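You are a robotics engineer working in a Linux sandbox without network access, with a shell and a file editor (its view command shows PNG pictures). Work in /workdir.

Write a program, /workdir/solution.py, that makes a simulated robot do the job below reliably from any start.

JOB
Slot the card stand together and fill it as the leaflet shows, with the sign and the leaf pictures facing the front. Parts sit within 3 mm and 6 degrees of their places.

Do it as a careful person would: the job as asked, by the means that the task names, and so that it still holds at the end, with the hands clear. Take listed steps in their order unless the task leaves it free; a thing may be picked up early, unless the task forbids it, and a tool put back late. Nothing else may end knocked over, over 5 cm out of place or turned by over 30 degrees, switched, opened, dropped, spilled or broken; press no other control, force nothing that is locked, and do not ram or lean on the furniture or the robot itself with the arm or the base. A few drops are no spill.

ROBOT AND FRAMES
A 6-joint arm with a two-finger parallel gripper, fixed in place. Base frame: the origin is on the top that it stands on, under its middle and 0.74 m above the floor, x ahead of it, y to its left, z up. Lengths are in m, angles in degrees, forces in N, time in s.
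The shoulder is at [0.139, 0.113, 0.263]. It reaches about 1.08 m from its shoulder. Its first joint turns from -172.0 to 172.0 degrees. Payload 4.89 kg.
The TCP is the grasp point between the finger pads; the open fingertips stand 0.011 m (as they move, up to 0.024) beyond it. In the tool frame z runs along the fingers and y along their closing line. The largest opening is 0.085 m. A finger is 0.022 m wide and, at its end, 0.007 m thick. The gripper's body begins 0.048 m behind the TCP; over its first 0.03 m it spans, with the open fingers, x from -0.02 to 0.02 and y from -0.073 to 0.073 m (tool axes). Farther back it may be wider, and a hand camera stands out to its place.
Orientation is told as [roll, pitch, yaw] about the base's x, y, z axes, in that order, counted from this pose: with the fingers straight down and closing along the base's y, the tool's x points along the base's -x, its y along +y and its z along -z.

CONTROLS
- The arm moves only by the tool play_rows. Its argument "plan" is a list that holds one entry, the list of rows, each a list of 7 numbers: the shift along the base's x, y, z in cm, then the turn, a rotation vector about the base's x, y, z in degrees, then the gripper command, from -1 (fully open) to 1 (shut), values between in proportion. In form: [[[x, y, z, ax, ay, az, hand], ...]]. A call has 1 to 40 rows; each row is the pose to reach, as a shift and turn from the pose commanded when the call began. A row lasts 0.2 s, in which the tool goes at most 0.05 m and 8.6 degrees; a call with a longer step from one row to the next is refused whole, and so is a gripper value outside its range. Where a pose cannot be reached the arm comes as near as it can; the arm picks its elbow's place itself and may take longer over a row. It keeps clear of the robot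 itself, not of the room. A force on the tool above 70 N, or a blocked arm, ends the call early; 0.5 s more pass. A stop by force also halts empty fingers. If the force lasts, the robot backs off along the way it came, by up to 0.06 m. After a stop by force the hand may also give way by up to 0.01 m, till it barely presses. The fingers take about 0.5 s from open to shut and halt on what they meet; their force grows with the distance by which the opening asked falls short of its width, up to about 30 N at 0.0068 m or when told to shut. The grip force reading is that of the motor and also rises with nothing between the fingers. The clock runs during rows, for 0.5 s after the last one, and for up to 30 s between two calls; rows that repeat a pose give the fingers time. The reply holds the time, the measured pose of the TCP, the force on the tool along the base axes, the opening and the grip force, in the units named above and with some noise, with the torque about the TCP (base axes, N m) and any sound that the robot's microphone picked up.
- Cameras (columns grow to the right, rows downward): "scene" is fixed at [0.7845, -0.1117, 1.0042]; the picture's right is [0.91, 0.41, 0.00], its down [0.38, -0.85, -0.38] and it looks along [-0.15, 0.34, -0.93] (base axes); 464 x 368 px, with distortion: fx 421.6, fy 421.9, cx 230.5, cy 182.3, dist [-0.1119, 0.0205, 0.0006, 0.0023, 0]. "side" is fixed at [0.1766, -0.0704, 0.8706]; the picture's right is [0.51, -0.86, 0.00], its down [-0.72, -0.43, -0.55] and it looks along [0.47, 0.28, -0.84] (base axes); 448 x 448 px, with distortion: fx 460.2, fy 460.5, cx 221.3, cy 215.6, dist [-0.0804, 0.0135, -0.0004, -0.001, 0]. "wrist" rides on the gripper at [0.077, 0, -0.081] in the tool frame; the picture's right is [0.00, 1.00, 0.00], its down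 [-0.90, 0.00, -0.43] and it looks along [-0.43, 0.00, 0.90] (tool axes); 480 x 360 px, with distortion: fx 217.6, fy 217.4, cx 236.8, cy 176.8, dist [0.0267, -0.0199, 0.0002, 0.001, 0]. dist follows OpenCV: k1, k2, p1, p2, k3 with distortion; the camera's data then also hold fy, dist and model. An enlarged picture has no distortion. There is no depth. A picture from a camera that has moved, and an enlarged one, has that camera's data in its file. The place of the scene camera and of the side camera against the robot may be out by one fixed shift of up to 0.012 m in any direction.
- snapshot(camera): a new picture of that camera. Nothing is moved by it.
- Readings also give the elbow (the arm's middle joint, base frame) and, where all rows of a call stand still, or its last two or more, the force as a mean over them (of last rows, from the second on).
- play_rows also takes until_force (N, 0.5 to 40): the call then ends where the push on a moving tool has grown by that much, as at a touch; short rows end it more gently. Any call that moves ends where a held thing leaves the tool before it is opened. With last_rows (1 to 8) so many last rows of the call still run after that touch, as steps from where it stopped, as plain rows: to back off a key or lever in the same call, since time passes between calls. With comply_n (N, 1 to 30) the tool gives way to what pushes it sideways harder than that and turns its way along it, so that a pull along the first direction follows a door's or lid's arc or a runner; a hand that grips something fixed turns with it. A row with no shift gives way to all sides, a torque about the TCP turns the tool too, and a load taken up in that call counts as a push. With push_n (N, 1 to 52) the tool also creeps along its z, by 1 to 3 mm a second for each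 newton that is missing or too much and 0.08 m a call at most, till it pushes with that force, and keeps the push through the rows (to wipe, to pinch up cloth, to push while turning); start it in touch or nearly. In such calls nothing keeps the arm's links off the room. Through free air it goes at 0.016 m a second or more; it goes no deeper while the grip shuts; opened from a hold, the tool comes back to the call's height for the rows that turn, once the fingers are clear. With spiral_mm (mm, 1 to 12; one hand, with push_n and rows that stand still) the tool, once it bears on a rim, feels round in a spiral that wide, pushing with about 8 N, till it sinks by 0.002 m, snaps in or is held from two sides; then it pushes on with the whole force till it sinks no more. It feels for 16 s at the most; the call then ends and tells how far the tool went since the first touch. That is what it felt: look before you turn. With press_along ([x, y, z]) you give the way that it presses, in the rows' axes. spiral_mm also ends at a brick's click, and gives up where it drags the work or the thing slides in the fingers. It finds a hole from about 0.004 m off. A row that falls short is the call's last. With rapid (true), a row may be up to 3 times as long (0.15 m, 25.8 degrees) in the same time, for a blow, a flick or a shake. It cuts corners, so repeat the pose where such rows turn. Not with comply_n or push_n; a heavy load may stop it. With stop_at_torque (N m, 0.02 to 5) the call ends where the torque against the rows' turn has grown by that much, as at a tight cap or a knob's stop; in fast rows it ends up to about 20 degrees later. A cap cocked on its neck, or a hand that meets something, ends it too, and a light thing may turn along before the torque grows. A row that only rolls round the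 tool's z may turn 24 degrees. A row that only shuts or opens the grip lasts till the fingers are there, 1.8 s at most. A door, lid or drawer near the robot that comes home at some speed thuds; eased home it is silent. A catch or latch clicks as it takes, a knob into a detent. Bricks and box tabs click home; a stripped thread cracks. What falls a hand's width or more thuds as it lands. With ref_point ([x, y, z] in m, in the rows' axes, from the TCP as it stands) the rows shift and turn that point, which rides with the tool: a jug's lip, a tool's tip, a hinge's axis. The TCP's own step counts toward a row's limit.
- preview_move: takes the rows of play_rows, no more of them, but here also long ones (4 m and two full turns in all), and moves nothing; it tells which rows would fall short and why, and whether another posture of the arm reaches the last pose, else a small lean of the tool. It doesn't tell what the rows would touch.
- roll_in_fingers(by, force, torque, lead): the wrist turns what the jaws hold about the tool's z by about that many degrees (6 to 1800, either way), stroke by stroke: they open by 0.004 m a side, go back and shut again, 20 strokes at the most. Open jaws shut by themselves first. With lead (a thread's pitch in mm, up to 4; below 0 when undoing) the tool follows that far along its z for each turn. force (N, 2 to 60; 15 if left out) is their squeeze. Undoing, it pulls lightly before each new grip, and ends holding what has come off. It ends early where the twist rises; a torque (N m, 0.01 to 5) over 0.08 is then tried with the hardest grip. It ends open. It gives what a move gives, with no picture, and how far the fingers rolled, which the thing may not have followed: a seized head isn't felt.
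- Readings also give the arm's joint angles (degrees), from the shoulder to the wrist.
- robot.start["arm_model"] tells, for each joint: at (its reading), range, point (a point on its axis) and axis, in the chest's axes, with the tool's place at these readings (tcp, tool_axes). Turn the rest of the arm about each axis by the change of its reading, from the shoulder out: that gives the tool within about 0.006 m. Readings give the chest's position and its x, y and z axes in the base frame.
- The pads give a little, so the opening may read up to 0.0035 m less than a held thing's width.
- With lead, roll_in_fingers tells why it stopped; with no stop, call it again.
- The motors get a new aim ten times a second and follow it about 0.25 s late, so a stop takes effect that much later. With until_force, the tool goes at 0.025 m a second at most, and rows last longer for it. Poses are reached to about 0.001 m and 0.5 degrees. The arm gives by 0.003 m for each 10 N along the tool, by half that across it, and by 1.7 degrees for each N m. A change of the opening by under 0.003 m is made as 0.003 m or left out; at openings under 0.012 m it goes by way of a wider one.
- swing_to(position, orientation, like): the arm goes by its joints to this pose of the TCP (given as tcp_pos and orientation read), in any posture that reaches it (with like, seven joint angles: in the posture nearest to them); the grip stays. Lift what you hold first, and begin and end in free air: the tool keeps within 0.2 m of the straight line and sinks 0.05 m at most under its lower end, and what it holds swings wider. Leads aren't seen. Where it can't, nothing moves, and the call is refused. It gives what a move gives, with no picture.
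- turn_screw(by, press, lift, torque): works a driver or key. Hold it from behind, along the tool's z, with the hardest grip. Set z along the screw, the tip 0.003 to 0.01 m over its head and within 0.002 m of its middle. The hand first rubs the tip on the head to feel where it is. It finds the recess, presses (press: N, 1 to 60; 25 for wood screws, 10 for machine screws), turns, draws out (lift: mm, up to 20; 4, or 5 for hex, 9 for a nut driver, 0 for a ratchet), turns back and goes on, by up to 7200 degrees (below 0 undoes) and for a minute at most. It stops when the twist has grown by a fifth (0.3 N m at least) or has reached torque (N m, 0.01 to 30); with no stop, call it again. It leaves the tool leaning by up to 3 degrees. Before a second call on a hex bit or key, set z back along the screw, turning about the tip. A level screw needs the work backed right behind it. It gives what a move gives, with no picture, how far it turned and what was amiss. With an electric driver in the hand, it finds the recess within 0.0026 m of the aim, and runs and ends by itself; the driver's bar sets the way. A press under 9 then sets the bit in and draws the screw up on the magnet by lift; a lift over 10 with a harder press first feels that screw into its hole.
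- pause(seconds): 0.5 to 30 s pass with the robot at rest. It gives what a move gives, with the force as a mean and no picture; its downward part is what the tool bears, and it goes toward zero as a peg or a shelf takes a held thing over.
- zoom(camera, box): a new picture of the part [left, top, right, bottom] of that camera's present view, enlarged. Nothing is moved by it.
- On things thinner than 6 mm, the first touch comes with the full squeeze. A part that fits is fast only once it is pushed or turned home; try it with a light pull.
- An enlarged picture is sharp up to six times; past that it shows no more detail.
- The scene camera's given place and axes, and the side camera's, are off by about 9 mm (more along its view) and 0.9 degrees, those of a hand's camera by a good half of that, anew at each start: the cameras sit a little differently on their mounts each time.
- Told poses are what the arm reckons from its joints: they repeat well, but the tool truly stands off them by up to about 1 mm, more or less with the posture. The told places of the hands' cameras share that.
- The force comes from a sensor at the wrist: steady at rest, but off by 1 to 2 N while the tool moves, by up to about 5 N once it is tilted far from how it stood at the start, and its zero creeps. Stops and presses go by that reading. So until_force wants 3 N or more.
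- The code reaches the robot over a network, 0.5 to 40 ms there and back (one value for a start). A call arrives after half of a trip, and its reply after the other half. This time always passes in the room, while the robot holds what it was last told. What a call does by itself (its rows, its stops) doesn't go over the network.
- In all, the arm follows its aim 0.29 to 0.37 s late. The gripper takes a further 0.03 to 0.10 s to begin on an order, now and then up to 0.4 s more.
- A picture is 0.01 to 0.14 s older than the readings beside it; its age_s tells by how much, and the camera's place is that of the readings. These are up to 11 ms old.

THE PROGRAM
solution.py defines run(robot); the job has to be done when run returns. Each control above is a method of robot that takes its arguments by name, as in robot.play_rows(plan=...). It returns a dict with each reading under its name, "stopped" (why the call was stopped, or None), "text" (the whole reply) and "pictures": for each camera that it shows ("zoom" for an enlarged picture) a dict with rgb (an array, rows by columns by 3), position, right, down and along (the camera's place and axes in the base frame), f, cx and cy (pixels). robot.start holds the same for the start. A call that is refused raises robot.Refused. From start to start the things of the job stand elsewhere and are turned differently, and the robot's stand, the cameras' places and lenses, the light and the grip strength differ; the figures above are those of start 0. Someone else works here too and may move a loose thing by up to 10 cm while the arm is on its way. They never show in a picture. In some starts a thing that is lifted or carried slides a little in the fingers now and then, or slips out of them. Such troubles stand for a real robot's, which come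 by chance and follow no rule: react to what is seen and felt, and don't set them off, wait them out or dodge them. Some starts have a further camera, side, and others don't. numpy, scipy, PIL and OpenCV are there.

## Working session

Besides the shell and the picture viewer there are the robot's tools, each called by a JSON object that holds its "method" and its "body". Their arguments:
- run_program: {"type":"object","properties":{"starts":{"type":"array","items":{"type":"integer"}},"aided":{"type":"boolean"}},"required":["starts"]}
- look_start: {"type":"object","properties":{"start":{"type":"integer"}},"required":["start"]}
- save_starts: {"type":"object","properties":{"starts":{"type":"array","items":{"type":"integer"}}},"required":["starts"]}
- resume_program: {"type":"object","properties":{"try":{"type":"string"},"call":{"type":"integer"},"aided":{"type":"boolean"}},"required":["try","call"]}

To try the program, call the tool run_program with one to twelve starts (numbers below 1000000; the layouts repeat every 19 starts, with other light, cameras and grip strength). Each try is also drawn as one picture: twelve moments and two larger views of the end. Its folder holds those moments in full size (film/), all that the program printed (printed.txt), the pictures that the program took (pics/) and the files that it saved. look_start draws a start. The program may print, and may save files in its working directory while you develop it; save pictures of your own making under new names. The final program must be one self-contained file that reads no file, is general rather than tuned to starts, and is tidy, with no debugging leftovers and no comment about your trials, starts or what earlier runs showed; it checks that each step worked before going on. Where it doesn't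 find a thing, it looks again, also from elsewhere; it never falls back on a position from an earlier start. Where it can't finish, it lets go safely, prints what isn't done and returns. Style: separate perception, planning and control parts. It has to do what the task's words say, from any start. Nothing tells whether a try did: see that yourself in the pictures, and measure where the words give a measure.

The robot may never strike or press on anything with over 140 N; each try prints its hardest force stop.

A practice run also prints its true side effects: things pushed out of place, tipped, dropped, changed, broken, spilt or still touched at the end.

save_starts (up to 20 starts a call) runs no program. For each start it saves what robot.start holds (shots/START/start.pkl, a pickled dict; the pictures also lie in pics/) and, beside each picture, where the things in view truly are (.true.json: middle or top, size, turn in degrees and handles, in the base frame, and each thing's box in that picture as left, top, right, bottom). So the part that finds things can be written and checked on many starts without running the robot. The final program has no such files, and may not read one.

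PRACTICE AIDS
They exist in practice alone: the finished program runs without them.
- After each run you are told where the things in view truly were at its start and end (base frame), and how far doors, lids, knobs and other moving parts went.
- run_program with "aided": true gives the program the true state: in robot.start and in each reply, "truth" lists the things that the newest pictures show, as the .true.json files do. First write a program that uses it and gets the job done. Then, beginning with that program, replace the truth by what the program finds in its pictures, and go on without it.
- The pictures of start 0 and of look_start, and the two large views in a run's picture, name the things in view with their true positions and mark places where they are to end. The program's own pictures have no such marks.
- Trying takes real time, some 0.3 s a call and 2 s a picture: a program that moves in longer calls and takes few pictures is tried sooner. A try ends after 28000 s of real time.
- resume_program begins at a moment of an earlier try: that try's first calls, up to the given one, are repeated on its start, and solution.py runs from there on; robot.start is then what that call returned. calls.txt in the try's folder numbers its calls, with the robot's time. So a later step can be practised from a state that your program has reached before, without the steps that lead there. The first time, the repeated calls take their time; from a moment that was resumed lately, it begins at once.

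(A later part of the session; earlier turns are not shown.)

```bash
cd /workdir && cat src/0_head.py src/1_geometry.py src/2_kit.py
```

```text
"""Slot the card stand together and fill it as its leaflet shows.

Perception fits polyhedral models of the parts to edges in the pictures, planning picks grasps
and paths that the arm reaches without touching anything, and control plays them with force
guards. Lengths are in metres and angles in radians unless a name says otherwise; a pose is a
4 x 4 matrix.
"""
import contextlib
import copy
import itertools
import math
from dataclasses import dataclass, field, replace
from functools import cached_property, lru_cache

import cv2
import numpy as np
from scipy.ndimage import gaussian_filter1d
from scipy.optimize import least_squares
from scipy.spatial import ConvexHull
from scipy.spatial.transform import Rotation

MM = 0.001
DEG = np.pi / 180


# ======================================================================================
# Geometry
# ======================================================================================

def pose(position=(0, 0, 0), turn=(0, 0, 0)):
    """The pose with this position and rotation vector."""
    result = np.eye(4)
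    result[:3, :3] = cv2.Rodrigues(np.array(turn, float))[0]
    result[:3, 3] = position
    return result


def pose_from(position, y, z):
    """The pose with this position and these two axes."""
    result = pose(position)
    result[:3, :3] = np.array([np.cross(y, z), y, z]).T
    return result


def shifted(frame, shift):
    """A pose moved along the axes that it is given in."""
    return pose(shift) @ frame


def raised(frame, height):
    return shifted(frame, [0, 0, height])


def backed_off(tool, distance):
    return tool @ pose([0, 0, -distance])


def inverse(frame):
    result = np.eye(4)
    result[:3, :3] = frame[:3, :3].T
    result[:3, 3] = -frame[:3, :3].T @ frame[:3, 3]
    return result


def apply(frame, points):
    return np.asarray(points) @ frame[:3, :3].T + frame[:3, 3]


def turn_of(frame):
    return Rotation.from_matrix(frame[:3, :3]).as_rotvec()


def yaw_of(frame):
    return np.arctan2(frame[1, 0], frame[0, 0])


def levelled(frame):
    return pose(frame[:3, 3], [0, 0, yaw_of(frame)])


def gap(first, second):
    """Distance and angle between two poses."""
    change = inverse(first) @ second
    return np.linalg.norm(change[:3, 3]), np.linalg.norm(turn_of(change))


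def blend(first, second, share):
    """The pose that share of the way from one pose to another."""
    result = pose(turn=share * turn_of(second @ inverse(first))) @ first
    result[:3, 3] = first[:3, 3] + share * (second[:3, 3] - first[:3, 3])
    return result


def unit(vectors):
    return vectors / np.maximum(np.linalg.norm(vectors, axis=-1, keepdims=True), 1e-12)


def frame_along(position, direction):
    """A pose at this position with its x along the direction."""
    axis = unit(np.cross([1, 0, 0], direction) + [0, 0, 1e-9])
    return pose(position, axis * np.arccos(np.clip(direction[0], -1, 1)))


def grid(*axes):
    """All combinations of the values along these axes, one to a row."""
    return np.stack(np.meshgrid(*axes, indexing="ij"), -1).reshape(-1, len(axes))


def steps(reach, step):
    """Evenly spaced values from -reach to reach, zero among them."""
    count = int(round(reach / step))
    return step * np.arange(-count, count + 1)


class Solid:
    """A union of convex pieces, each a set of half spaces (normal, offset)."""
    PLANES = 12

    def __init__(self, planes=None):
        self.planes = np.zeros((0, self.PLANES, 4)) if planes is None else planes

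    @classmethod
    def hull(cls, points):
        planes = np.unique(ConvexHull(points).equations.round(7), axis=0)
        return cls(np.resize(planes, (cls.PLANES, 4))[None])

    @classmethod
    def box(cls, low, high):
        return cls.hull(grid(*zip(low, high)))

    @classmethod
    def union(cls, solids):
        return cls(np.concatenate([cls().planes] + [solid.planes for solid in solids]))

    def at(self, frame):
        normals = self.planes[..., :3] @ frame[:3, :3].T
        offsets = self.planes[..., 3] - normals @ frame[:3, 3]
        return Solid(np.concatenate([normals, offsets[..., None]], -1))

    def heights(self, points):
        """How far each point lies outside each plane of each piece."""
        return np.tensordot(points, self.planes[..., :3], (-1, -1)) + self.planes[..., 3]

    def clearance(self, points):
        """A lower bound on each point's distance from the solid; negative inside it."""
        return self.heights(points).max(-1).min(-1, initial=np.inf)

    def hides(self, points, eye):
        """Which points have the solid between them and the eye."""
        start, end = self.heights(points), self.heights(eye)
        crossing = start / np.where(abs(start - end) < 1e-12, 1e-12, start - end)
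        enters = np.where(start > 0, np.where(end > 0, 2, crossing), 0).max(-1)
        leaves = np.where((start <= 0) & (end > 0), crossing, 1).min(-1)
        return (enters < leaves).any(-1)


class Shape:
    """Points on a part's edges, and the solid that the part fills.

    For each point, `edges` holds its place, the edge's direction, the normals of the two faces
    that meet there, and the vectors that span these two faces. The edges are rounded by `radius`.
    """

    def __init__(self, edges, solid, radius=0.0):
        self.edges, self.solid, self.radius = edges, solid, radius
        self.points, self.tangents = edges[:, 0], edges[:, 1]
        self.normals, self.spans = edges[:, 2:4], edges[:, 4:6]

    @classmethod
    def union(cls, shapes):
        return cls(np.concatenate([shape.edges for shape in shapes]),
                   Solid.union(shape.solid for shape in shapes))

    @property
    def directions(self):
        """The axis that each point's edge runs most nearly along."""
        return abs(self.tangents).argmax(1)

    def at(self, frame):
        edges = self.edges @ frame[:3, :3].T
        edges[:, 0] += frame[:3, 3]
        return Shape(edges, self.solid.at(frame), self.radius)

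    def only(self, chosen):
        return Shape(self.edges[chosen], self.solid, self.radius)

    def seen_from(self, eye):
        """The shape with its points moved to where the rounded edges show from there."""
        corner = self.normals.sum(1)
        sight = eye - self.points
        grazing = unit(np.cross(self.tangents, sight))
        grazing *= np.sign((grazing * corner).sum(1))[:, None]
        crease = (np.einsum("nfk,nk->nf", self.normals, sight) > 0).all(1)
        edges = self.edges.copy()
        edges[:, 0] += self.radius * (np.where(crease[:, None], unit(corner), grazing) - corner)
        return Shape(edges, self.solid)


def edge_points(start, end, normals, spans):
    """Rows of Shape.edges along one straight edge."""
    length = np.linalg.norm(end - start)
    count = int(np.clip(length / (3.5 * MM), 4, 24)) if length > 4 * MM else 0
    rim = 1.5 * MM / length
    return [[start + share * (end - start), unit(end - start), *normals, *spans]
            for share in np.linspace(rim, 1 - rim, count)]


def plate(outline, thickness, radius=0.0):
    """A plate in the x-z plane with this anticlockwise outline, which has no overhangs in z."""
    corners = np.array([[x, 0, z] for x, z in outline], float)
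    across = np.array([0, thickness, 0])
    runs = np.roll(corners, -1, 0) - corners
    outward = unit(np.cross([0, 1, 0], runs))
    edges = []
    for i, corner in enumerate(corners):
        for face in (-1, 1):
            start = corner + face * across / 2
            edges += edge_points(start, start + runs[i], [outward[i], face * unit(across)],
                                 [-face * across, -10 * MM * outward[i]])
        if np.cross(runs[i - 1], runs[i])[1] < 0:
            edges += edge_points(corner - across / 2, corner + across / 2,
                                 [outward[i - 1], outward[i]], [-runs[i - 1], runs[i]])
    cuts = np.unique(corners[abs(runs[:, 0]) < 1e-9, 0].round(7))
    pieces = []
    for left, right in zip(cuts, cuts[1:]):
        column = []
        for corner, run in zip(corners, runs):
            low, high = sorted([corner[0], corner[0] + run[0]])
            if min(high, right) - max(low, left) > 1e-6:
                column += [corner + run * (x - corner[0]) / run[0]
                           for x in (max(low, left), min(high, right))]
        pieces.append(Solid.hull(np.vstack([column - across / 2, column + across / 2])))
    return Shape(np.array(edges), Solid.union(pieces), radius)


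def block(length, thickness, height, radius=0.0):
    end = length / 2
    return plate([(-end, 0), (end, 0), (end, height), (-end, height)], thickness, radius)


# ======================================================================================
# The kit and its leaflet
# ======================================================================================
# A part's own frame lies at the middle of its foot with z up. Sides, rails and boxes run along
# their x; a side rises toward +x, and the front of the base, a rail or a box is at -y.

PLY = 6 * MM
BASE_WIDTH, BASE_DEPTH, BASE_HEIGHT = 160 * MM, 163 * MM, 30 * MM
RUNNER_LOW, RUNNER_HIGH = np.array([[60, -76, 0], [72, 76, 18]]) * MM
SLOT_WIDTH = 6.5 * MM
SLOT_PLAY = 0.35 * MM
SIDE_OFFSET, SIDE_SETBACK = 36 * MM, 7 * MM
SIDE_LENGTH, SIDE_HEIGHT = 130 * MM, 132 * MM
TABS = ((-51.5 * MM, -33.5 * MM), (13.5 * MM, 49.5 * MM))
TAB_DEPTH = 11 * MM
FIRST_NOTCH, STEP_RUN, STEP_RISE = -53 * MM, 26 * MM, 20 * MM
NOTCH_FLOOR, NOTCH_DEPTH, NOTCH_WIDTH = 20 * MM, 12 * MM, 6.7 * MM
LEAD_IN = 1.5 * MM
RAIL_LENGTH, RAIL_HEIGHT, RAIL_CORNER, RAIL_NOTCH = 136 * MM, 60 * MM, 5 * MM, 8 * MM
BOX_LENGTH, BOX_THICKNESS, BOX_HEIGHT = 108 * MM, 15 * MM, 78 * MM
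PLY_RADIUS, BOX_RADIUS = 0.3 * MM, 1.4 * MM
HOLDER_HEIGHT, BATTEN = 16 * MM, 5 * MM


def base_shape():
    up = np.array([0, 0, 1.0])
    half = np.array([BASE_WIDTH / 2, BASE_DEPTH / 2])
    rims = [(-half, half, 9 * MM, 1)]
    for x, (front, back) in itertools.product((-SIDE_OFFSET, SIDE_OFFSET), TABS):
        rims.append(([x - SLOT_WIDTH / 2, SIDE_SETBACK + front - SLOT_PLAY],
                     [x + SLOT_WIDTH / 2, SIDE_SETBACK + back + SLOT_PLAY], 0, -1))
    edges = []
    for low, high, rounding, outside in rims:
        corners = np.array([[low[0], low[1], BASE_HEIGHT], [high[0], low[1], BASE_HEIGHT],
                            [high[0], high[1], BASE_HEIGHT], [low[0], high[1], BASE_HEIGHT]])
        for start, end in zip(corners, np.roll(corners, -1, 0)):
            along = unit(end - start)
            wall = outside * np.cross(along, up)
            edges += edge_points(start + rounding * along, end - rounding * along,
                                 [up, wall], [-20 * MM * wall, -20 * MM * up])
    inner, outer = SIDE_OFFSET - SLOT_WIDTH / 2, SIDE_OFFSET + SLOT_WIDTH / 2
    strips = [Solid.box([left, -half[1], RUNNER_HIGH[2]], [right, half[1], BASE_HEIGHT])
              for left, right in ((-half[0], -outer), (-inner, inner), (outer, half[0]))]
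    runners = [Solid.box(RUNNER_LOW * [side, 1, 1], RUNNER_HIGH * [side, 1, 1]) for side in (-1, 1)]
    return Shape(np.array(edges), Solid.union(strips + runners))


def side_shape():
    end = SIDE_LENGTH / 2
    outline = [(-end, TAB_DEPTH)]
    for front, back in TABS:
        outline += [(front, TAB_DEPTH), (front, 0), (back, 0), (back, TAB_DEPTH)]
    outline += [(end, TAB_DEPTH), (end, SIDE_HEIGHT)]
    for level in range(4, -1, -1):
        front = FIRST_NOTCH + level * STEP_RUN - NOTCH_WIDTH / 2
        back = front + NOTCH_WIDTH
        floor = NOTCH_FLOOR + level * STEP_RISE
        low, high = floor + NOTCH_DEPTH, floor + NOTCH_DEPTH + STEP_RISE
        outline += [(back + LEAD_IN, high), (back, high - LEAD_IN), (back, floor),
                    (front, floor), (front, low - LEAD_IN), (front - LEAD_IN, low)]
    return plate(outline + [(-end, NOTCH_FLOOR + NOTCH_DEPTH)], PLY, PLY_RADIUS)


def rail_shape():
    end = RAIL_LENGTH / 2
    outline = [(-end, 0)]
    for middle in (-SIDE_OFFSET, SIDE_OFFSET):
        left, right = middle - NOTCH_WIDTH / 2, middle + NOTCH_WIDTH / 2
        outline += [(left, 0), (left, RAIL_NOTCH), (right, RAIL_NOTCH), (right, 0)]
    outline += [(end, 0), (end, RAIL_HEIGHT - RAIL_CORNER), (end - RAIL_CORNER, RAIL_HEIGHT),
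                (RAIL_CORNER - end, RAIL_HEIGHT), (-end, RAIL_HEIGHT - RAIL_CORNER)]
    return plate(outline, PLY, PLY_RADIUS)


def holder_shape(length, height, thickness):
    """The two battens between which a part of this thickness stands when it is delivered."""
    batten = block(length, BATTEN, height)
    return Shape.union([batten.at(pose([0, side * (thickness + 1 * MM + BATTEN) / 2, 0])) for side in (-1, 1)])


@dataclass(eq=False)
class Kind:
    """What parts of one shape have in common."""
    shape: Shape
    holder: Shape
    entry: float  # how far above its place on the stand it may first meet the stand
    pinch: tuple  # x and z of the point on its faces that the fingertips go down to

    @cached_property
    def size(self):
        return np.ptp(self.shape.points, axis=0)

    @property
    def slotted(self):
        return self.size[1] < SLOT_WIDTH

    @property
    def symmetric(self):
        return self.pinch[0] == 0

    @cached_property
    def exposed(self):
        """Its shape without the edges that a holder would cover."""
        x, _, z = self.shape.points.T
        return self.shape.only((z > HOLDER_HEIGHT) | (abs(x) > 0.44 * self.size[0]))

    @cached_property
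    def corners(self):
        return self.shape.points[ConvexHull(self.shape.points).vertices]

    @property
    def middle(self):
        return np.array([0, 0, self.size[2] / 2])

    def outline(self, face):
        """The edges round its front (-1) or back (1) face."""
        return self.shape.only(self.shape.normals[:, 1, 1] * face > 0.9)

    def turned_over(self, frame, axis):
        """A pose turned by half about an axis through the part's middle."""
        middle = pose(self.middle)
        return frame @ middle @ pose(turn=np.pi * np.eye(3)[axis]) @ inverse(middle)


SIDE = Kind(side_shape(), holder_shape(100 * MM, 18 * MM, PLY), TAB_DEPTH, (10 * MM, 58 * MM))
RAIL = Kind(rail_shape(), holder_shape(50 * MM, 14 * MM, PLY), NOTCH_DEPTH + STEP_RISE, (0, RAIL_HEIGHT - 20 * MM))
BOX = Kind(block(BOX_LENGTH, BOX_THICKNESS, BOX_HEIGHT, BOX_RADIUS), holder_shape(60 * MM, 18 * MM, BOX_THICKNESS),
           RAIL_HEIGHT - RAIL_NOTCH - NOTCH_DEPTH, (0, BOX_HEIGHT - 18 * MM))


@dataclass(eq=False)
class Part:
    """A part of the kit, with what is known of its whereabouts."""
    name: str
    kind: Kind
    colour: str
    seat: np.ndarray  # its place on the finished stand, in the base's frame
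    pose: np.ndarray = None
    hints: list = field(default_factory=list)  # positions near which it was lost

    @property
    def shape(self):
        return self.kind.shape

    @property
    def printed(self):
        return self.colour != "wood"

    @property
    def rim_colours(self):
        return {self.colour, "wood"} if self.kind.slotted else {self.colour}


def leaflet():
    """The parts in the order in which the leaflet puts them on the base."""
    foot = BASE_HEIGHT - TAB_DEPTH

    def notch(level):
        return np.array([0, SIDE_SETBACK + FIRST_NOTCH + level * STEP_RUN, foot + NOTCH_FLOOR + level * STEP_RISE])

    parts = [Part(f"{name} stepped side", SIDE, "wood", pose([x, SIDE_SETBACK, foot], [0, 0, 90 * DEG]))
             for name, x in (("right", SIDE_OFFSET), ("left", -SIDE_OFFSET))]
    parts += [Part(f"plain rail {level}" if level else "sign rail", RAIL, "wood" if level else "teal",
                   pose(notch(level) - [0, 0, RAIL_NOTCH])) for level in range(5)]
    parts += [Part(f"{colour} card box", BOX, colour, pose(notch(level) + [0, STEP_RUN / 2, NOTCH_DEPTH + STEP_RISE]))
              for level, colour in enumerate(("red", "yellow", "green", "purple"))]
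    return parts


class Bench:
    """What is known of the things on the table."""

    def __init__(self):
        self.base_shape = base_shape()
        self.base = None
        self.mat = None  # where the base stood at first, amid the kit
        self.parts = leaflet()
        self.placed = []
        self.holders = []
        self.first_views = []  # of the kit as it was laid out

    @property
    def floor(self):
        return self.base[2, 3]

    def pose_of(self, part):
        return self.base @ part.seat if part in self.placed else part.pose

    def is_seated(self, part, frame):
        """Whether a part at this pose is in its place on the stand, with some tolerance to spare."""
        middle = pose(part.kind.middle)
        ways = [frame] if part.printed or not part.kind.symmetric else [frame, part.kind.turned_over(frame, 2)]
        gaps = [gap(way @ middle, self.base @ part.seat @ middle) for way in ways]
        return any(distance < 2.5 * MM and angle < 4 * DEG for distance, angle in gaps)

    def frame(self):
        """The base with the slotted parts on it so far, in the base's frame."""
        parts = [part.shape.at(part.seat) for part in self.placed if part.kind.slotted]
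        return Shape.union([self.base_shape] + parts)

    def stand(self):
        """The same with the boxes on it as well, which hide some of its edges."""
        frame = self.frame()
        boxes = [part.shape.solid.at(part.seat) for part in self.placed if not part.kind.slotted]
        return Shape(frame.edges, Solid.union([frame.solid] + boxes))

    def things(self, *without):
        """All that has been found, but for these parts."""
        parts = [part.shape.at(self.pose_of(part)) for part in self.parts
                 if part not in without and self.pose_of(part) is not None]
        return Shape.union([self.base_shape.at(self.base)] + self.holders + parts)

    def top(self):
        """The height of the tallest thing that the kit puts in the hand's way."""
        return max(self.floor + SIDE_HEIGHT, self.things().points[:, 2].max())

    def ground(self):
        """The corners, in the mat's frame, of the level area that the kit was laid out on."""
        points = apply(inverse(self.mat), Shape.union([self.base_shape.at(self.mat)] + self.holders).points)
        return points[:, :2].min(0) - 20 * MM, points[:, :2].max(0) + 20 * MM


# ======================================================================================
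# The hand
# ======================================================================================

FULL_OPENING, FINGER_WIDTH = 85 * MM, 22 * MM
FINGERS_DOWN = np.diag([-1.0, 1, -1, 1])
CAMERA_PLACE, CAMERA_SLANT = np.array([77, 0, -81]) * MM, 25.5 * DEG
CAMERA_CORNER = np.array([105, 0, -75]) * MM


def fingertip(opening):
    """How far the fingertips stand beyond the TCP."""
    return 24 * MM - 13 * MM * (opening / FULL_OPENING) ** 2.6


@lru_cache
def finger_hulls(opening):
    """Corner points of the convex pieces of the fingers and the palm, in the tool frame."""
    def band(half_width, inner, outer, *heights):
        return MM * grid([-half_width, half_width], [inner, outer], heights)

    pad, tip = opening / 2 / MM, fingertip(opening) / MM
    pieces = [band(11.5, pad, pad + 8, tip - 38, tip),
              band(8, pad + 7, pad + 15, tip - 42, tip - 9),
              np.vstack([band(14, pad + 7, pad + 28, tip - 39), band(14, 52, 66 + pad / 5, -55)]),
              np.vstack([band(20, pad + 3, pad + 21, tip - 42), band(20, 5, 22, -70)]),
              band(24, 0, 40, -90, -48)]
    return np.array([piece * [1, side, 1] for piece in pieces for side in (-1, 1)])


@lru_cache
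def finger_solid(opening):
    return Solid.union(Solid.hull(piece) for piece in finger_hulls(opening))


def pinched(held):
    """A part's pose in the tool's frame once the pads have squared up and centred its faces."""
    normal = held[:3, 1] * np.sign(held[1, 1])
    result = held.copy()
    result[:3, :3] = pose(turn=np.cross(normal, [0, 1, 0]))[:3, :3] @ held[:3, :3]
    result[1, 3] = 0
    return result
```

```bash
cd /workdir && cat src/3_view.py
```

```text
# ======================================================================================
# Perception: pictures and model fitting
# ======================================================================================

GAMMA = 2.2
DIRECTIONS = 12
COLOURS = {  # hue from and to in degrees, saturation from and to
    "wood": (6, 58, 0.14, 0.72), "red": (-22, 12, 0.5, 1), "yellow": (35, 62, 0.6, 1),
    "green": (70, 145, 0.28, 1), "purple": (255, 325, 0.28, 1), "teal": (150, 202, 0.27, 1)}


def distance_to(mask):
    return cv2.distanceTransform((~mask).astype(np.uint8), cv2.DIST_L2, 3)


def direction_bin(normals):
    return np.round(np.arctan2(normals[..., 1], normals[..., 0]) * DIRECTIONS / np.pi).astype(int) % DIRECTIONS


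def told_pose(picture):
    axes = np.array([picture["right"], picture["down"], picture["along"]], float).T
    return pose(picture["position"], Rotation.from_matrix(axes).as_rotvec())


class View:
    """A picture with its camera; a hand camera and the fingers in its way ride on a tool pose."""

    def __init__(self, picture, tool=None, camera=np.eye(4), fingers=Solid()):
        self.tool = told_pose(picture) if tool is None else tool
        self.pose = self.tool @ camera
        self.blind = fingers.at(self.tool)
        self.rgb = np.ascontiguousarray(picture["rgb"])
        self.size = np.array(self.rgb.shape[1::-1])
        self.focal = np.array([picture["f"], picture.get("fy", picture["f"])], float)
        self.centre = np.array([picture["cx"], picture["cy"]], float)
        self.lens = np.array(picture.get("dist", np.zeros(5)), float)
        self.sought = set(COLOURS)  # the colours whose edges count
        self.stale = np.zeros((DIRECTIONS, 1, 1), np.uint8)  # for each direction, where edges don't count

    @property
    def eye(self):
        return self.pose[:3, 3]

    def pixels(self, seen):
        """Where points given in the camera's own frame lie in the picture."""
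        flat = np.clip(seen[..., :2] / np.maximum(seen[..., 2:], 1e-4), -1.6, 1.6)
        if self.lens.any():
            k1, k2, p1, p2, k3 = self.lens
            x, y = flat[..., 0], flat[..., 1]
            r2 = np.minimum(x * x + y * y, 2.2)
            scale = 1 + r2 * (k1 + r2 * (k2 + r2 * k3))
            flat = np.stack([x * scale + 2 * p1 * x * y + p2 * (r2 + 2 * x * x),
                             y * scale + 2 * p2 * x * y + p1 * (r2 + 2 * y * y)], -1)
        return flat * self.focal + self.centre

    def project(self, points):
        return self.pixels(apply(inverse(self.pose), points))

    def rays(self, pixels):
        """The lines of sight through these pixels, leaving the lens's distortion aside."""
        flat = (pixels - self.centre) / self.focal
        return unit(flat @ self.pose[:3, :2].T + self.pose[:3, 2])

    def contains(self, pixels, border=0):
        return ((pixels >= border) & (pixels <= self.size - 1 - border)).all(-1)

    def look_up(self, image, pixels):
        """The values of an image, or a stack of them, at the nearest pixels."""
        column, row = np.moveaxis(np.clip(np.round(pixels), 0, self.size - 1).astype(int), -1, 0)
        return image[..., row, column]

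    @cached_property
    def hsv(self):
        return cv2.cvtColor(cv2.GaussianBlur(self.rgb.astype(np.float32) / 255, (0, 0), 0.7), cv2.COLOR_RGB2HSV)

    def coloured(self, *colours):
        """Which pixels have one of these colours."""
        hue, saturation, value = np.moveaxis(self.hsv, -1, 0)
        return np.any([((hue - first) % 360 < last - first) & (saturation >= palest) & (saturation <= deepest)
                       for first, last, palest, deepest in map(COLOURS.get, colours)], 0) & (value > 0.1)

    @cached_property
    def edge_distances(self):
        """For each direction, the distance in pixels to the nearest edge of a coloured thing."""
        smooth = cv2.GaussianBlur(self.rgb.astype(np.float32), (0, 0), 0.8)
        slopes = np.stack([cv2.Sobel(smooth, cv2.CV_32F, 1, 0), cv2.Sobel(smooth, cv2.CV_32F, 0, 1)], -1)
        channel = (slopes ** 2).sum(-1).argmax(-1)
        slopes = np.take_along_axis(slopes, channel[..., None, None], 2)[:, :, 0]
        edges = cv2.Canny(slopes[..., 0].astype(np.int16), slopes[..., 1].astype(np.int16),
                          26, 44, L2gradient=True) > 0
        bins = direction_bin(slopes)
        edges &= distance_to(self.coloured(*self.sought)) < 2.5
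        edges &= np.take_along_axis(self.stale, bins[None], 0)[0] == 0
        return np.array([distance_to(edges & ((bins - k + 1) % DIRECTIONS <= 2)) for k in range(DIRECTIONS)])

    def without(self, known, earlier=(), sought=COLOURS):
        """The same view without the edges of known things, and those that it showed earlier too."""
        view = copy.copy(self)
        vars(view).pop("edge_distances", None)
        view.sought, view.stale = set(sought), np.zeros((DIRECTIONS, *self.rgb.shape[:2]), np.uint8)
        shown = known.only(~known.solid.hides(known.points + 0.3 * MM * known.normals.sum(1), self.eye))
        shown = shown.only(self.contains(self.project(shown.points)))
        starts, ends = (self.project(shown.points + way * shown.tangents).round().astype(int).tolist()
                        for way in (-3 * MM, 3 * MM))
        for start, end, direction in zip(starts, ends, direction_bin(self.across(shown.points, shown.tangents)[1])):
            for near in (-1, 0, 1):
                cv2.line(view.stale[(direction + near) % DIRECTIONS], start, end, 1, 3)
        for old in earlier:
            if np.less(gap(old.pose, self.pose), [4 * MM, 2 * DEG]).all():
                sights = self.eye + 0.4 * self.rays(np.indices(self.size).T)
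                view.stale |= old.look_up(old.edge_distances, old.project(sights)) < 2
        return view

    def segments(self, zone, count):
        """The end points of the boldest straight edges in front of a zone."""
        found = [cv2.createLineSegmentDetector().detect(self.rgb[..., channel].copy())[0] for channel in (0, 2)]
        ends = np.concatenate([np.zeros((0, 1, 4))] + [lines for lines in found if lines is not None]).reshape(-1, 2, 2)
        runs = ends[:, 1] - ends[:, 0]
        normals, lengths = unit(runs @ [[0, 1], [-1, 0]]), np.linalg.norm(runs, axis=1)
        pixels = np.linspace(ends[:, 0], ends[:, 1], 9)
        fresh = (self.sees(pixels) & (self.edge_misses(pixels, normals) < 2)).mean(0) > 0.5
        fresh &= (lengths > 12) & zone.hides(self.eye + self.rays(ends.mean(1)), self.eye)
        image = np.log(np.moveaxis(self.rgb, 2, 0) + 20.0)
        rises = (self.look_up(image, pixels + 2 * normals) - self.look_up(image, pixels - 2 * normals)).mean(1)
        boldness = abs(rises).max(0) * np.sqrt(lengths)
        return ends[fresh][np.argsort(-boldness[fresh])[:count]]

    def edge_misses(self, pixels, normals):
        """The distance from each pixel to the nearest edge with about that normal."""
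        column, row = np.moveaxis(np.clip(np.round(pixels), 0, self.size - 1).astype(int), -1, 0)
        return self.edge_distances[direction_bin(normals), row, column]

    @cached_property
    def open_sight(self):
        """Which pixels look past the robot."""
        coarse = grid(np.arange(3, self.size[1], 6), np.arange(3, self.size[0], 6))[:, ::-1]
        hidden = self.blind.hides(self.eye + self.rays(coarse), self.eye).reshape(len(np.unique(coarse[:, 1])), -1)
        hidden = cv2.dilate(hidden.astype(np.uint8), np.ones((3, 3)))
        return cv2.resize(hidden, tuple(self.size), interpolation=cv2.INTER_NEAREST) == 0

    def sees(self, pixels):
        return self.contains(pixels, 2) & self.look_up(self.open_sight, pixels)

    def scale(self, points):
        """Pixels to a metre at these points."""
        return self.focal[0] / np.maximum(apply(inverse(self.pose), points)[..., 2], 1e-3)

    def across(self, points, tangents):
        """The pixels of edge points and the edges' normals in the picture."""
        pixels = self.project(points)
        along = unit(self.project(points + 0.1 * MM * tangents) - pixels)
        return pixels, np.stack([-along[..., 1], along[..., 0]], -1)

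    def visible(self, shape, others=Solid()):
        """Which of a placed shape's edge points show as edges of their own."""
        pixels, normals = self.across(shape.points, shape.tangents)
        sight = unit(self.eye - shape.points)
        squareness = np.einsum("nfk,nk->nf", shape.normals, sight)
        facing = squareness > 0
        widths = abs(np.einsum("nfk,nk->nf", self.project(shape.points[:, None] + shape.spans)
                               - pixels[:, None], normals))
        crowded = ((widths < 3) & (facing.all(1)[:, None] | (facing & (squareness < 0.08)))).any(1)
        end_on = abs((shape.tangents * sight).sum(1)) > 0.992
        shown = facing.any(1) & ~crowded & ~end_on & self.contains(pixels, 4)
        lifted = shape.points[shown] + 0.3 * MM * shape.normals[shown].sum(1)
        shown[shown] = ~Solid.union([shape.solid, others, self.blind]).hides(lifted, self.eye)
        return shown

    def find_edges(self, pixels, normals, reach):
        """Offsets along the normals to the nearest clear edge within reach; NaN if there is none."""
        spacing, flank = 0.5, 5
        half = int(np.ceil(reach / spacing)) + flank + 1
        offsets = spacing * np.arange(-half, half + 1)
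        line = pixels[:, None] + offsets[:, None] * normals[:, None]
        along = np.stack([normals[:, 1], -normals[:, 0]], -1)[:, None]
        image = self.rgb.astype(np.float32)
        profile = np.mean([cv2.remap(image, (line + k * along).astype(np.float32), None,
                                     cv2.INTER_LINEAR, borderMode=cv2.BORDER_REPLICATE)
                           for k in (-1, 0, 1)], 0)
        slope = np.linalg.norm(gaussian_filter1d(profile, 1.6, axis=1, order=1), axis=2) / spacing
        peaks = (slope >= np.roll(slope, 1, 1)) & (slope > np.roll(slope, -1, 1))
        peaks &= (slope > 3) & (abs(offsets) <= reach)
        merit = peaks * np.sqrt(slope) * np.exp(-(offsets / reach) ** 2)
        best = np.clip(merit.argmax(1), flank, 2 * half - flank)
        window = best[:, None] + np.arange(-flank, flank + 1)
        light = (profile[np.arange(len(best))[:, None], window] / 255) ** GAMMA
        step = light[:, -1] - light[:, 0]
        risen = np.einsum("nsc,nc->ns", light - light[:, :1], step) / ((step ** 2).sum(1)[:, None] + 1e-9)
        correction = spacing * (flank + 0.5 - np.clip(risen, -0.2, 1.2).sum(1))
        return np.where(peaks.any(1), offsets[best] + np.clip(correction, -1, 1), np.nan)


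@dataclass
class Fit:
    """A fitted pose and how well the pictures bear it out."""
    pose: np.ndarray
    support: float  # the share of the visible edge points that lie on edges
    count: int  # how many these are
    merit: float  # grows with each point that lies closely on an edge, falls with each that doesn't

    @classmethod
    def judged(cls, frame, errors, directions):
        """The fit with these errors, in units of their noise. Each direction of edge counts alike."""
        errors = np.nan_to_num(abs(errors), nan=9)
        weights = np.minimum(16 / np.bincount(directions)[directions], 1)
        return cls(frame, weights @ (errors < 2.5) / max(weights.sum(), 1), int((errors < 2.5).sum()),
                   weights @ (np.exp(-errors ** 2 / 4) - 0.4))


@dataclass
class Match:
    """Edge points of a shape, and the pixels of the edges that were found for them in a view."""
    view: View
    edges: Shape
    targets: np.ndarray
    normals: np.ndarray
    noise: np.ndarray
    windows: np.ndarray

    def misses(self, part, camera):
        pixels = self.view.pixels(apply(inverse(camera) @ part, self.edges.points))
        return ((pixels - self.targets) * self.normals).sum(1)


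def adjust(shape, views, arrange, spread, others=Solid(), reaches=(3 * MM, 1.5 * MM), slack=0.1 * MM):
    """Find the parameters that lay a shape's edges on those in the views.

    arrange(parameters, view) gives the poses of the shape and of the camera. The parameters
    begin at zero and are expected within `spread`. Edges are sought within each of the `reaches`
    in turn, and last within the `slack` by which model and views may disagree.
    Returns the parameters and the fit.
    """
    spread, slack = np.asarray(spread, float), np.hypot(slack, 0.12 * shape.radius)
    parameters = np.zeros(len(spread))
    left, directions = np.zeros(0), np.zeros(0, int)

    def misses(values):
        return np.concatenate([match.misses(*arrange(values, match.view)) for match in matches])

    for reach in (*reaches, 0):
        matches = []
        for view in views:
            part, view.pose = arrange(parameters, view)
            placed = shape.at(part)
            shown = view.visible(placed, others)
            if shown.any():
                edges = shape.only(shown).seen_from(apply(inverse(part), view.eye))
                placed = edges.at(part)
                pixels, normals = view.across(placed.points, placed.tangents)
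                scale = view.scale(placed.points)
                window = max(2.5, max(reach, 2.5 * slack) * np.median(scale))
                targets = pixels + view.find_edges(pixels, normals, window)[:, None] * normals
                matches.append(Match(view, edges, targets, normals,
                                     np.hypot(0.35, slack * scale), np.full(len(scale), window)))
        if not matches:
            break
        noise = np.concatenate([match.noise for match in matches])
        windows = np.concatenate([match.windows for match in matches])
        for narrowing in (1, 0.7, 0.5, 0.5):
            errors = misses(parameters)
            found = np.isfinite(errors)
            slopes = np.stack([(misses(parameters + 1e-5 * axis) - errors) / 1e-5
                               for axis in np.eye(len(spread))], 1)[found]
            limit = np.maximum(3.5 * noise, 1.5 * narrowing * windows)[found]
            weights = np.maximum(1 - (errors[found] / limit) ** 2, 0) ** 2 / noise[found] ** 2 / 4
            parameters -= np.linalg.solve(slopes.T * weights @ slopes + np.diag(spread ** -2),
                                          slopes.T * weights @ errors[found] + parameters / spread ** 2)
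        left = misses(parameters) / noise
        directions = np.concatenate([match.edges.directions for match in matches])
    for view in views:
        part, view.pose = arrange(parameters, view)
    return parameters, Fit.judged(part, left, directions)


def fit_pose(shape, guess, views, spread, **options):
    """Refine a shape's pose; spread is the leeway along and about the shape's own axes."""
    def arrange(values, view):
        return guess @ pose(values[:3], values[3:]), view.pose

    return adjust(shape, views, arrange, spread, **options)[1]
```

```bash
cd /workdir && cat src/4_search.py
```

```text
# ======================================================================================
# Perception: searching
# ======================================================================================

def spread_out(shape, count):
    """That many of a shape's edge points, far from one another."""
    chosen, distances = [], np.linalg.norm(shape.points - shape.points.mean(0), axis=1)
    for _ in range(min(count, len(shape.points))):
        chosen.append(distances.argmax())
        away = np.linalg.norm(shape.points - shape.points[chosen[-1]], axis=1)
        distances = away if len(chosen) == 1 else np.minimum(distances, away)
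    return shape.only(chosen)


def edge_scores(shape, frames, views, tolerance):
    """How well the shape's edges meet edges in the views at each of these poses, from 0 to 1."""
    scores = [np.zeros(0)]
    for first in range(0, len(frames), 4000):
        batch = frames[first:first + 4000]
        turns = batch[:, :3, :3].transpose(0, 2, 1)
        scores.append(agreement(shape.points @ turns + batch[:, None, :3, 3], shape.tangents @ turns, views, tolerance))
    return np.concatenate(scores)


def agreement(points, tangents, views, tolerance):
    """How well each row of edge points meets edges in the views, from 0 to 1."""
    total = seen = 0
    for view in views:
        pixels, normals = view.across(points, tangents)
        misses = view.edge_misses(pixels, normals)
        shown = view.sees(pixels)
        total = total + (shown / (1 + (misses / (1 + tolerance * view.scale(points))) ** 2)).sum(1)
        seen = seen + shown.sum(1)
    return total / np.maximum(seen, points.shape[1] * max(len(views) - 1, 1))


def best_distinct(frames, scores, count, distance, angle):
    """The best-scoring poses, leaving out any that is close to a better one."""
    chosen, scores = [], scores.copy()
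    while len(chosen) < count and len(scores) and scores.max() > 0:
        best = frames[scores.argmax()]
        chosen.append(best)
        near = np.linalg.norm(frames[:, :3, 3] - best[:3, 3], axis=1) < distance
        alike = np.einsum("nij,ij->n", frames[:, :3, :3], best[:3, :3]) > 1 + 2 * np.cos(angle)
        scores[near & alike] = 0
    return chosen


def plane_scores(views, colours, plane, places, tolerance):
    """For places on a plane, how well an edge in each direction meets edges of these colours."""
    points = apply(plane, places)
    angles = np.pi * np.arange(DIRECTIONS) / DIRECTIONS
    total, seen = np.zeros((DIRECTIONS, len(points)), np.float32), np.zeros(len(points), np.float32)
    for view in views:
        pixels = view.project(points)
        shown = view.sees(pixels)
        pixels, limits = pixels[shown], 1 + tolerance * view.scale(points[shown])
        runs = [view.project(points[shown] + 0.1 * MM * axis) - pixels for axis in plane[:3, :2].T]
        normals = (np.cos(angles)[:, None, None] * runs[0] + np.sin(angles)[:, None, None] * runs[1]) @ [[0, 1], [-1, 0]]
        misses = np.maximum(view.edge_misses(pixels, normals), view.look_up(distance_to(view.coloured(*colours)), pixels) - 1)
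        total[:, shown] += 1 / (1 + (misses / limits) ** 2)
        seen += shown
    return total / np.maximum(seen, 1)


def search_ground(shape, colours, views, grounds, extent, yaws, count, cell=3 * MM):
    """The likeliest poses of a shape that rests on one of the planes, within +-extent on it.

    Every place and yaw is scored by the shape's level upper edges; the best are scored again
    without rounding.
    """
    upper = shape.only((shape.normals[..., 2].max(1) > 0.99) & (abs(shape.tangents[:, 2]) < 0.01))
    probes = spread_out(upper, 36)
    heights = probes.points[:, 2].round(3)
    border = int(np.linalg.norm(probes.points[:, :2], axis=1).max() / cell) + 2
    xs, ys = (steps(reach + border * cell, cell) for reach in extent)
    frames, rough = [], []
    for ground in grounds:
        maps = {height: plane_scores(views, colours, ground, grid(xs, ys, [height]), cell).reshape(-1, len(xs), len(ys))
                for height in set(heights)}
        for yaw in yaws:
            turned = pose(turn=[0, 0, yaw])
            shifts = np.round(apply(turned, probes.points)[:, :2] / cell).astype(int) + border
            score = sum(maps[height][direction, i:len(xs) - 2 * border + i, j:len(ys) - 2 * border + j]
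                        for (i, j), height, direction
                        in zip(shifts, heights, direction_bin(probes.tangents @ turned[:2, :3].T)))
            i, j = np.nonzero(score >= np.maximum(cv2.dilate(score, np.ones((3, 3))), 0.35 * len(heights)))
            found = np.repeat(turned[None], len(i), 0)
            found[:, 0, 3], found[:, 1, 3] = xs[i + border], ys[j + border]
            frames.append(ground @ found)
            rough.append(score[i, j])
    frames = np.concatenate(frames)[np.argsort(-np.concatenate(rough))[:3000]]
    scores = edge_scores(spread_out(upper, 90), frames, views, 0.6 * cell)
    return best_distinct(frames, scores, count, 12 * MM, 15 * DEG)


def lines_in_space(views, zone, known, count):
    """Poses along those straight edges in a zone, and off the known solid, on which the views agree best."""
    planes = [(view, view.rays(view.segments(zone, 70))) for view in views]
    found = [np.zeros((0, 2, 3))]
    for (first, rays), (second, others) in itertools.permutations(planes, 2):
        normals = unit(np.cross(others[:, 0], others[:, 1]))
        slants = np.einsum("mk,nek->mne", normals, rays)
        depths = (normals @ (second.eye - first.eye))[:, None, None] / np.where(abs(slants) < 0.1, 1e-6, slants)
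        ends = (first.eye + depths[..., None] * rays).reshape(-1, 2, 3)
        ends = ends[(zone.clearance(ends) < 0).all(1)]
        found.append(ends[known.clearance(ends.mean(1)) > 1.5 * MM])
    ends = np.concatenate(found)
    runs = (ends[:, 1] - ends[:, 0]) * np.sign((ends[:, 1] - ends[:, 0]) @ [0.8, 0.5, 0.3])[:, None]
    lengths = np.linalg.norm(runs, axis=1)
    scores = agreement(np.linspace(ends[:, 0], ends[:, 1], 9, axis=1), unit(runs)[:, None], views, 0)
    scores *= np.minimum(lengths / 0.06, 1) ** 0.25 * (lengths < 0.15)
    best = np.argsort(-scores)[:20 * count]
    frames = np.array([frame_along(ends[i].mean(0), unit(runs[i])) for i in best]).reshape(-1, 4, 4)
    return best_distinct(frames, scores[best], count, 10 * MM, 10 * DEG)


def search_space(kind, views, zone, known, count):
    """The likeliest poses of a part that rests in any way in a zone, on its floor or on the known solid.

    Each point of a face's outline is laid on each straight edge in sight and rolled about it.
    """
    lines = lines_in_space(views, zone, known, 30)
    eye = np.mean([view.eye for view in views], 0)
    rolls = np.array([pose(turn=[angle, 0, 0]) for angle in np.arange(0, 360, 5) * DEG])
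    frames, scores = [np.zeros((0, 4, 4))], [np.zeros(0)]
    for face in (-1,) if kind.symmetric else (-1, 1):
        anchors, probes = spread_out(kind.outline(face), 90), spread_out(kind.outline(face), 14)
        mounts = np.array([inverse(frame_along(point, way * tangent)) for way in (-1, 1)
                           for point, tangent in zip(anchors.points, anchors.tangents)])
        mounts = (rolls[:, None] @ mounts).reshape(-1, 4, 4)
        for line in lines:
            tried = line @ mounts
            tried = tried[(tried[:, :3, 1] * (eye - tried[:, :3, 3])).sum(1) * face > 0]
            tried = tried[(zone.clearance(probes.points @ tried[:, :3, :3].transpose(0, 2, 1)
                                          + tried[:, None, :3, 3]) < 0).all(1)]
            tried = tried[np.argsort(-edge_scores(probes, tried, views, 3 * MM))[:150]]
            frames.append(tried)
            scores.append(edge_scores(anchors, tried, views, 2 * MM))
    return best_distinct(np.concatenate(frames), np.concatenate(scores), count, 5 * MM, 8 * DEG)


def best_nearby(shape, guess, changes, views, others, tolerance, count=1):
    """Among small changes of a guessed pose, those whose visible edges best meet the views'."""
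    frames, scores = guess @ changes, np.zeros(len(changes))
    for view in views:
        shown = shape.only(view.visible(shape.at(guess), others))
        for direction in set(shown.directions):
            probes = spread_out(shown.only(shown.directions == direction), 30)
            scores += edge_scores(probes, frames, [view], tolerance) * min(len(probes.points), 16)
    return best_distinct(frames, scores, count, 2 * MM, 2 * DEG) or [guess]


NUDGES = np.array([pose([x, y, 0], [0, 0, yaw])
                   for x, y, yaw in grid(steps(6 * MM, 1 * MM), steps(4 * MM, 0.8 * MM), steps(3 * DEG, 1 * DEG))])


def fit_resting(shape, guess, views, spread, others=Solid(), slack=0.2 * MM):
    """Fit a shape that rests within some millimetres of the guess; spread is told in level axes."""
    level = levelled(guess)
    tilt = inverse(level) @ guess
    starts = [level] + best_nearby(shape.at(tilt), level, NUDGES, views, others, 0.7 * MM)
    reaches = (5 * MM, 2.5 * MM) if spread[2] > 5 * MM else (2.2 * MM,)
    fits = [fit_pose(shape.at(tilt), start, views, spread, others=others, reaches=reaches, slack=slack)
            for start in starts]
    best = max(fits, key=lambda fit: fit.merit - 2 * gap(level, fit.pose)[0] / spread[0])
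    return replace(best, pose=best.pose @ tilt)


def fit_all(shape, guesses, views, spread, **options):
    """The fits from all these guesses, the best first."""
    fits = [fit_resting(shape, guess, views, spread, **options) for guess in guesses]
    return sorted(fits, key=lambda fit: -fit.support * min(fit.count, 120))


def calibrate(shape, views, sightings):
    """The hand camera's pose on the tool, and the fit of the level shape that tells it.

    `sightings` are the shape's poses as each of the views has it. They give the first estimate,
    which the edges in the views then refine.
    """
    level = levelled(sightings[0])
    on_tool = inverse(views[0].tool) @ views[0].pose
    seen = [inverse(view.pose) @ sighting for view, sighting in zip(views, sightings)]
    corners = grid([-0.05, 0.05], [-0.05, 0.05], [0])
    spread = np.array([20 * MM] * 3 + [3 * DEG] + [8 * MM] * 3 + [1 * DEG] * 3)

    def poses(values):
        return level @ pose(values[:3], [0, 0, values[3]]), on_tool @ pose(values[4:7], values[7:])

    def misses(values):
        part, camera = poses(values)
        apart = [apply(view.tool @ camera @ frame, corners) - apply(part, corners) for view, frame in zip(views, seen)]
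        return np.r_[np.ravel(apart) / MM, values / spread]

    def arrange(values, view):
        part, camera = poses(rough + values)
        return part, view.tool @ camera

    rough = least_squares(misses, np.zeros(len(spread)), x_scale=spread).x
    values, fit = adjust(shape, views, arrange, spread, slack=0.12 * MM)
    return poses(rough + values)[1], fit


@lru_cache
def face_points(kind):
    """Points spread over a part's front and back face, clear of its rim and of its holder."""
    length, thickness, height = kind.size
    points = grid(steps(length / 2, 2 * MM), [0], np.arange(HOLDER_HEIGHT + 6 * MM, height, 2 * MM))
    inside = [kind.shape.solid.clearance(points + shift) < 1e-6 for shift in 7 * MM * grid([-1, 1], [0], [-1, 1])]
    return [points[np.all(inside, 0)] + [0, side * (thickness / 2 + 0.2 * MM), 0] for side in (-1, 1)]


@dataclass
class Face:
    """What a broad face shows: the share of each colour, and how much print stands out on it."""
    colours: dict
    contrast: float
    view: View


def read_faces(kind, frame, views, others):
    """The front and the back face, each from the view that shows most of it; None if none does."""
    faces = []
    for side, points in zip((-1, 1), face_points(kind)):
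        points, face, most = apply(frame, points), None, 0
        for view in views:
            pixels = view.project(points)
            squareness = unit(view.eye - points) @ frame[:3, 1] * side
            shown = view.sees(pixels) & (squareness > 0.15) & ~others.hides(points, view.eye)
            area = (shown * squareness * view.scale(points) ** 2).sum()
            if shown.mean() > 0.3 and area > most:
                dark, pale = np.percentile(view.look_up(view.rgb.min(2), pixels[shown]), [12, 88])
                colours = {name: view.look_up(view.coloured(name), pixels[shown]).mean() for name in COLOURS}
                face, most = Face(colours, (pale - dark) / (pale + dark + 30), view), area
        faces.append(face)
    return faces


# ======================================================================================
# Perception: recognising the kit
# ======================================================================================

ALL_ROUND = np.arange(-180, 180, 3) * DEG
ON_THE_TABLE = [4 * MM, 4 * MM, 1 * MM, 0.15 * DEG, 0.15 * DEG, 3 * DEG]
IN_A_HOLDER = [4 * MM, 4 * MM, 1 * MM, 1 * DEG, 0.3 * DEG, 3 * DEG]
UNCALIBRATED = [10 * MM, 10 * MM, 10 * MM, 1.2 * DEG, 1.2 * DEG, 4 * DEG]
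ANYHOW = [4 * MM] * 3 + [4 * DEG] * 3
IN_THE_FINGERS = [3 * MM, 1.2 * MM, 3 * MM, 0.05 * DEG, 3 * DEG, 0.5 * DEG]
PRINT_CONTRAST = 0.25
LEAF_TIPS = MM * np.vstack([grid([-26, -23, -20], [-7.5], [59, 62, 65]), grid([19, 23, 27], [-7.5], [45, 48])])
LOOKOUT_REACH = 0.2
JOLTS = np.array([pose(*np.split(way * jolt, 2)) for jolt in np.diag(ANYHOW) for way in (-1, 1)])
PAD = pose([0, 0, 13 * MM])
SLIDES = np.array([PAD @ pose([x, 0, z], [0, pitch, 0]) @ inverse(PAD) for x, z, pitch in
                   grid(steps(7 * MM, 1 * MM), steps(3 * MM, 1.5 * MM), steps(15 * DEG, 1 * DEG))])


def spot_base(shape, view):
    """Where a fixed camera's picture of the whole table may show the base, the likeliest first."""
    table = pose([0.55, 0, 10 * MM])
    guesses = search_ground(shape, ["wood"], [view], [table], (0.55, 0.9), ALL_ROUND, 12, cell=4 * MM)
    fits = [fit_pose(shape, guess, [view], [10 * MM, 10 * MM, 2 * MM, 0.01, 0.01, 0.08], reaches=(10 * MM,))
            for guess in guesses]
    frames, scores = np.array([fit.pose for fit in fits]), np.array([fit.support * fit.count for fit in fits])
    return best_distinct(frames, scores, 3, 0.1, np.pi)


def find_stand(bench, views, near, extent, spread=ON_THE_TABLE, held=Solid()):
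    """The fit of the stand within some distance of a level pose, or None."""
    shape = bench.stand()
    grounds = [raised(near, lift) for lift in steps(1.5 * spread[2], 5 * MM)]
    guesses = search_ground(shape, ["wood"], views, grounds, (extent, extent), ALL_ROUND, 8) if extent else [near]
    fits = fit_all(shape, guesses, views, spread, others=held)
    least = 0.7 if bench.placed else 0.86
    return next((fit for fit in fits if fit.support > least and fit.count > 70), None)


def recognise(bench, part, frame, views, others):
    """The pose of a thing of the part's shape, turned to suit its print; None if it isn't that part."""
    kind = part.kind
    faces = read_faces(kind, frame, views, others)
    shares = {name: max([face.colours[name] for face in faces if face], default=0) for name in COLOURS}
    if shares[part.colour] < (0.12 if part.printed else 0.5) or (not part.printed and shares["teal"] > 0.15):
        return None
    if not part.printed:
        backward = kind.symmetric and frame[:3, 0] @ bench.base[:3, 0] < 0
        return kind.turned_over(frame, 2) if backward else frame
    front, back = (PRINT_CONTRAST if face is None else face.contrast for face in faces)
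    frame, face = (frame, faces[0]) if front > back else (kind.turned_over(frame, 2), faces[1])
    if kind is not BOX or face is None:
        return frame
    return max([frame, kind.turned_over(frame, 1)], key=lambda way: face.view.look_up(
        face.view.coloured(part.colour), face.view.project(apply(way, LEAF_TIPS))).mean())


def rests(kind, frame, floor, others, tolerance):
    """Whether a part at this pose touches the floor or the other things, and sinks into neither."""
    inner = np.mean(face_points(kind), 0)[::7]
    points = apply(frame, np.vstack([kind.shape.points, inner]))
    lowest = min(points[:, 2].min() - floor, others.clearance(points).min())
    sunk = (others.clearance(apply(frame, inner)) < 0).mean()
    return abs(lowest) < tolerance and sunk < 0.1


def upright_guesses(part, views, near, others):
    """Poses at which a part may stand upright near a level pose, clear of other things."""
    kind = part.kind
    yaws = ALL_ROUND[abs(ALL_ROUND) <= np.pi / 2] if kind.symmetric else ALL_ROUND
    guesses = search_ground(kind.exposed, part.rim_colours, views, [near], (LOOKOUT_REACH,) * 2, yaws, 16)
    return [guess for guess in guesses if others.clearance(apply(guess, face_points(kind)[0])).min() > 0][:8]


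def find_delivered(bench, part, views, near):
    """The pose of a part that stands in its holder near a level pose, or None."""
    known = bench.things(part)
    guesses = upright_guesses(part, [view.without(known) for view in views], near, known.solid)
    fits = fit_all(part.kind.exposed, guesses, views, IN_A_HOLDER, others=known.solid)
    poses = (recognise(bench, part, fit.pose, views, known.solid)
             for fit in fits if fit.support > 0.7 and fit.count > 55)
    return next((frame for frame in poses if frame is not None), None)


def settled(kind, frame, floor, others):
    """A pose squared to the nearest level one, and lowered or raised to where the part would rest."""
    axis = abs(frame[2, :3]).argmax()
    turn = np.cross(frame[:3, axis] * np.sign(frame[2, axis]), [0, 0, 1])
    middle = apply(frame, kind.middle)
    level = pose(middle, unit(turn) * np.arcsin(np.linalg.norm(turn))) @ pose(-middle) @ frame
    points = apply(level, kind.shape.points)
    lifts = steps(15 * MM, 1 * MM)
    free = [lift for lift in lifts[lifts + points[:, 2].min() > floor - 0.5 * MM]
            if others.clearance(points + [0, 0, lift]).min() > -1 * MM]
    return raised(level, min(free, default=0))


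def fit_fallen(bench, part, guesses, views, reaches):
    """The best fit of a part that lies in any way, from these guesses; None if none is that part.

    The best is jolted and fitted again for as long as that gives a better one.
    """
    kind, others = part.kind, bench.things(part).solid
    centred, middle = kind.shape.at(pose(-kind.middle)), pose(kind.middle)

    def improved(best, guesses, reaches):
        fits = [fit_pose(centred, guess @ middle, views, ANYHOW, others=others, reaches=reaches, slack=0.3 * MM)
                for guess in guesses]
        for fit in sorted(fits, key=lambda fit: -fit.merit):
            frame = fit.pose @ inverse(middle)
            if fit.merit > (0 if best is None else best.merit + 0.3) and rests(kind, frame, bench.floor, others, 3.5 * MM):
                frame = recognise(bench, part, frame, views, others)
                if frame is not None:
                    return replace(fit, pose=frame)
        return None

    best, better = None, improved(None, guesses, reaches)
    while better:
        best = better
        starts = [settled(kind, best.pose, bench.floor, others)] + list(best.pose @ middle @ JOLTS @ inverse(middle))
        better = improved(best, starts, (3 * MM, 1.5 * MM))
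    return best if best and best.support > 0.65 and best.count > 60 else None


def find_fallen(bench, part, views, near):
    """The fit of a part that stands or lies in any way near a level pose, or None."""
    known = bench.things(part)
    fresh = [view.without(known, bench.first_views, part.rim_colours) for view in views]
    zone = Solid.box([-LOOKOUT_REACH, -LOOKOUT_REACH, -4 * MM], [LOOKOUT_REACH, LOOKOUT_REACH, 0.28]).at(near)
    lying = [guess for guess in search_space(part.kind, fresh, zone, known.solid, 100)
             if rests(part.kind, guess, bench.floor, known.solid, 12 * MM)]
    upright = upright_guesses(part, [view.without(known) for view in views], near, known.solid)
    seats = [bench.base @ other.seat for other in bench.parts if other.kind is part.kind and other not in bench.placed]
    return fit_fallen(bench, part, lying[:20] + upright[:4] + seats, views, (5 * MM, 3 * MM, 1.5 * MM))


def refit_fallen(bench, part, frame, views):
    """The fit of a part in closer views, which also tell a rail's top from its foot; or None."""
    ways = [frame, part.kind.turned_over(frame, 1)] if part.kind is RAIL else [frame]
    return fit_fallen(bench, part, [way @ jolt for way in ways for jolt in [np.eye(4), *JOLTS[:6]]], views, (3 * MM, 1.5 * MM))


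def seems_seated(bench, part, views):
    """Whether a part that was let go at its seat shows there, rather than stuck above it or aside."""
    seat, others = bench.base @ part.seat, bench.things(part).solid
    fits = [fit_resting(part.shape, raised(seat, lift), views, IN_A_HOLDER, others) for lift in (0, 6 * MM, 12 * MM)]
    best = max(fits, key=lambda fit: fit.merit + 3 * bench.is_seated(part, fit.pose))
    return best.support > 0.72 and bench.is_seated(part, best.pose)


def fit_held(part, held, views):
    """The fit of a held part in the tool's frame; `held` is where it last was in that frame."""
    shape, tool = part.shape.at(held), views[0].tool
    guesses = [tool]
    for sag in np.arange(0, 32 * MM, 7.5 * MM):
        guesses += best_nearby(shape, raised(tool, -sag), SLIDES, views, Solid(), 0.5 * MM, count=4)
    fits = [fit_pose(shape, guess, views, IN_THE_FINGERS, reaches=(1.8 * MM, 0.8 * MM)) for guess in guesses]

    def credit(fit):
        slide = inverse(tool @ PAD) @ fit.pose @ PAD
        sag = -(tool[:3, :3] @ slide[:3, 3])[2]
        askew = np.sqrt(max(slide[:3, 3] @ slide[:3, 3] - max(sag, 0) ** 2, 0))
        return fit.merit - 0.5 * np.log1p(np.array([sag / (2 * MM), askew / MM, turn_of(slide)[1] / DEG]) ** 2).sum()

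    best = max(fits, key=credit)
    return replace(best, pose=inverse(tool) @ best.pose @ held)
```

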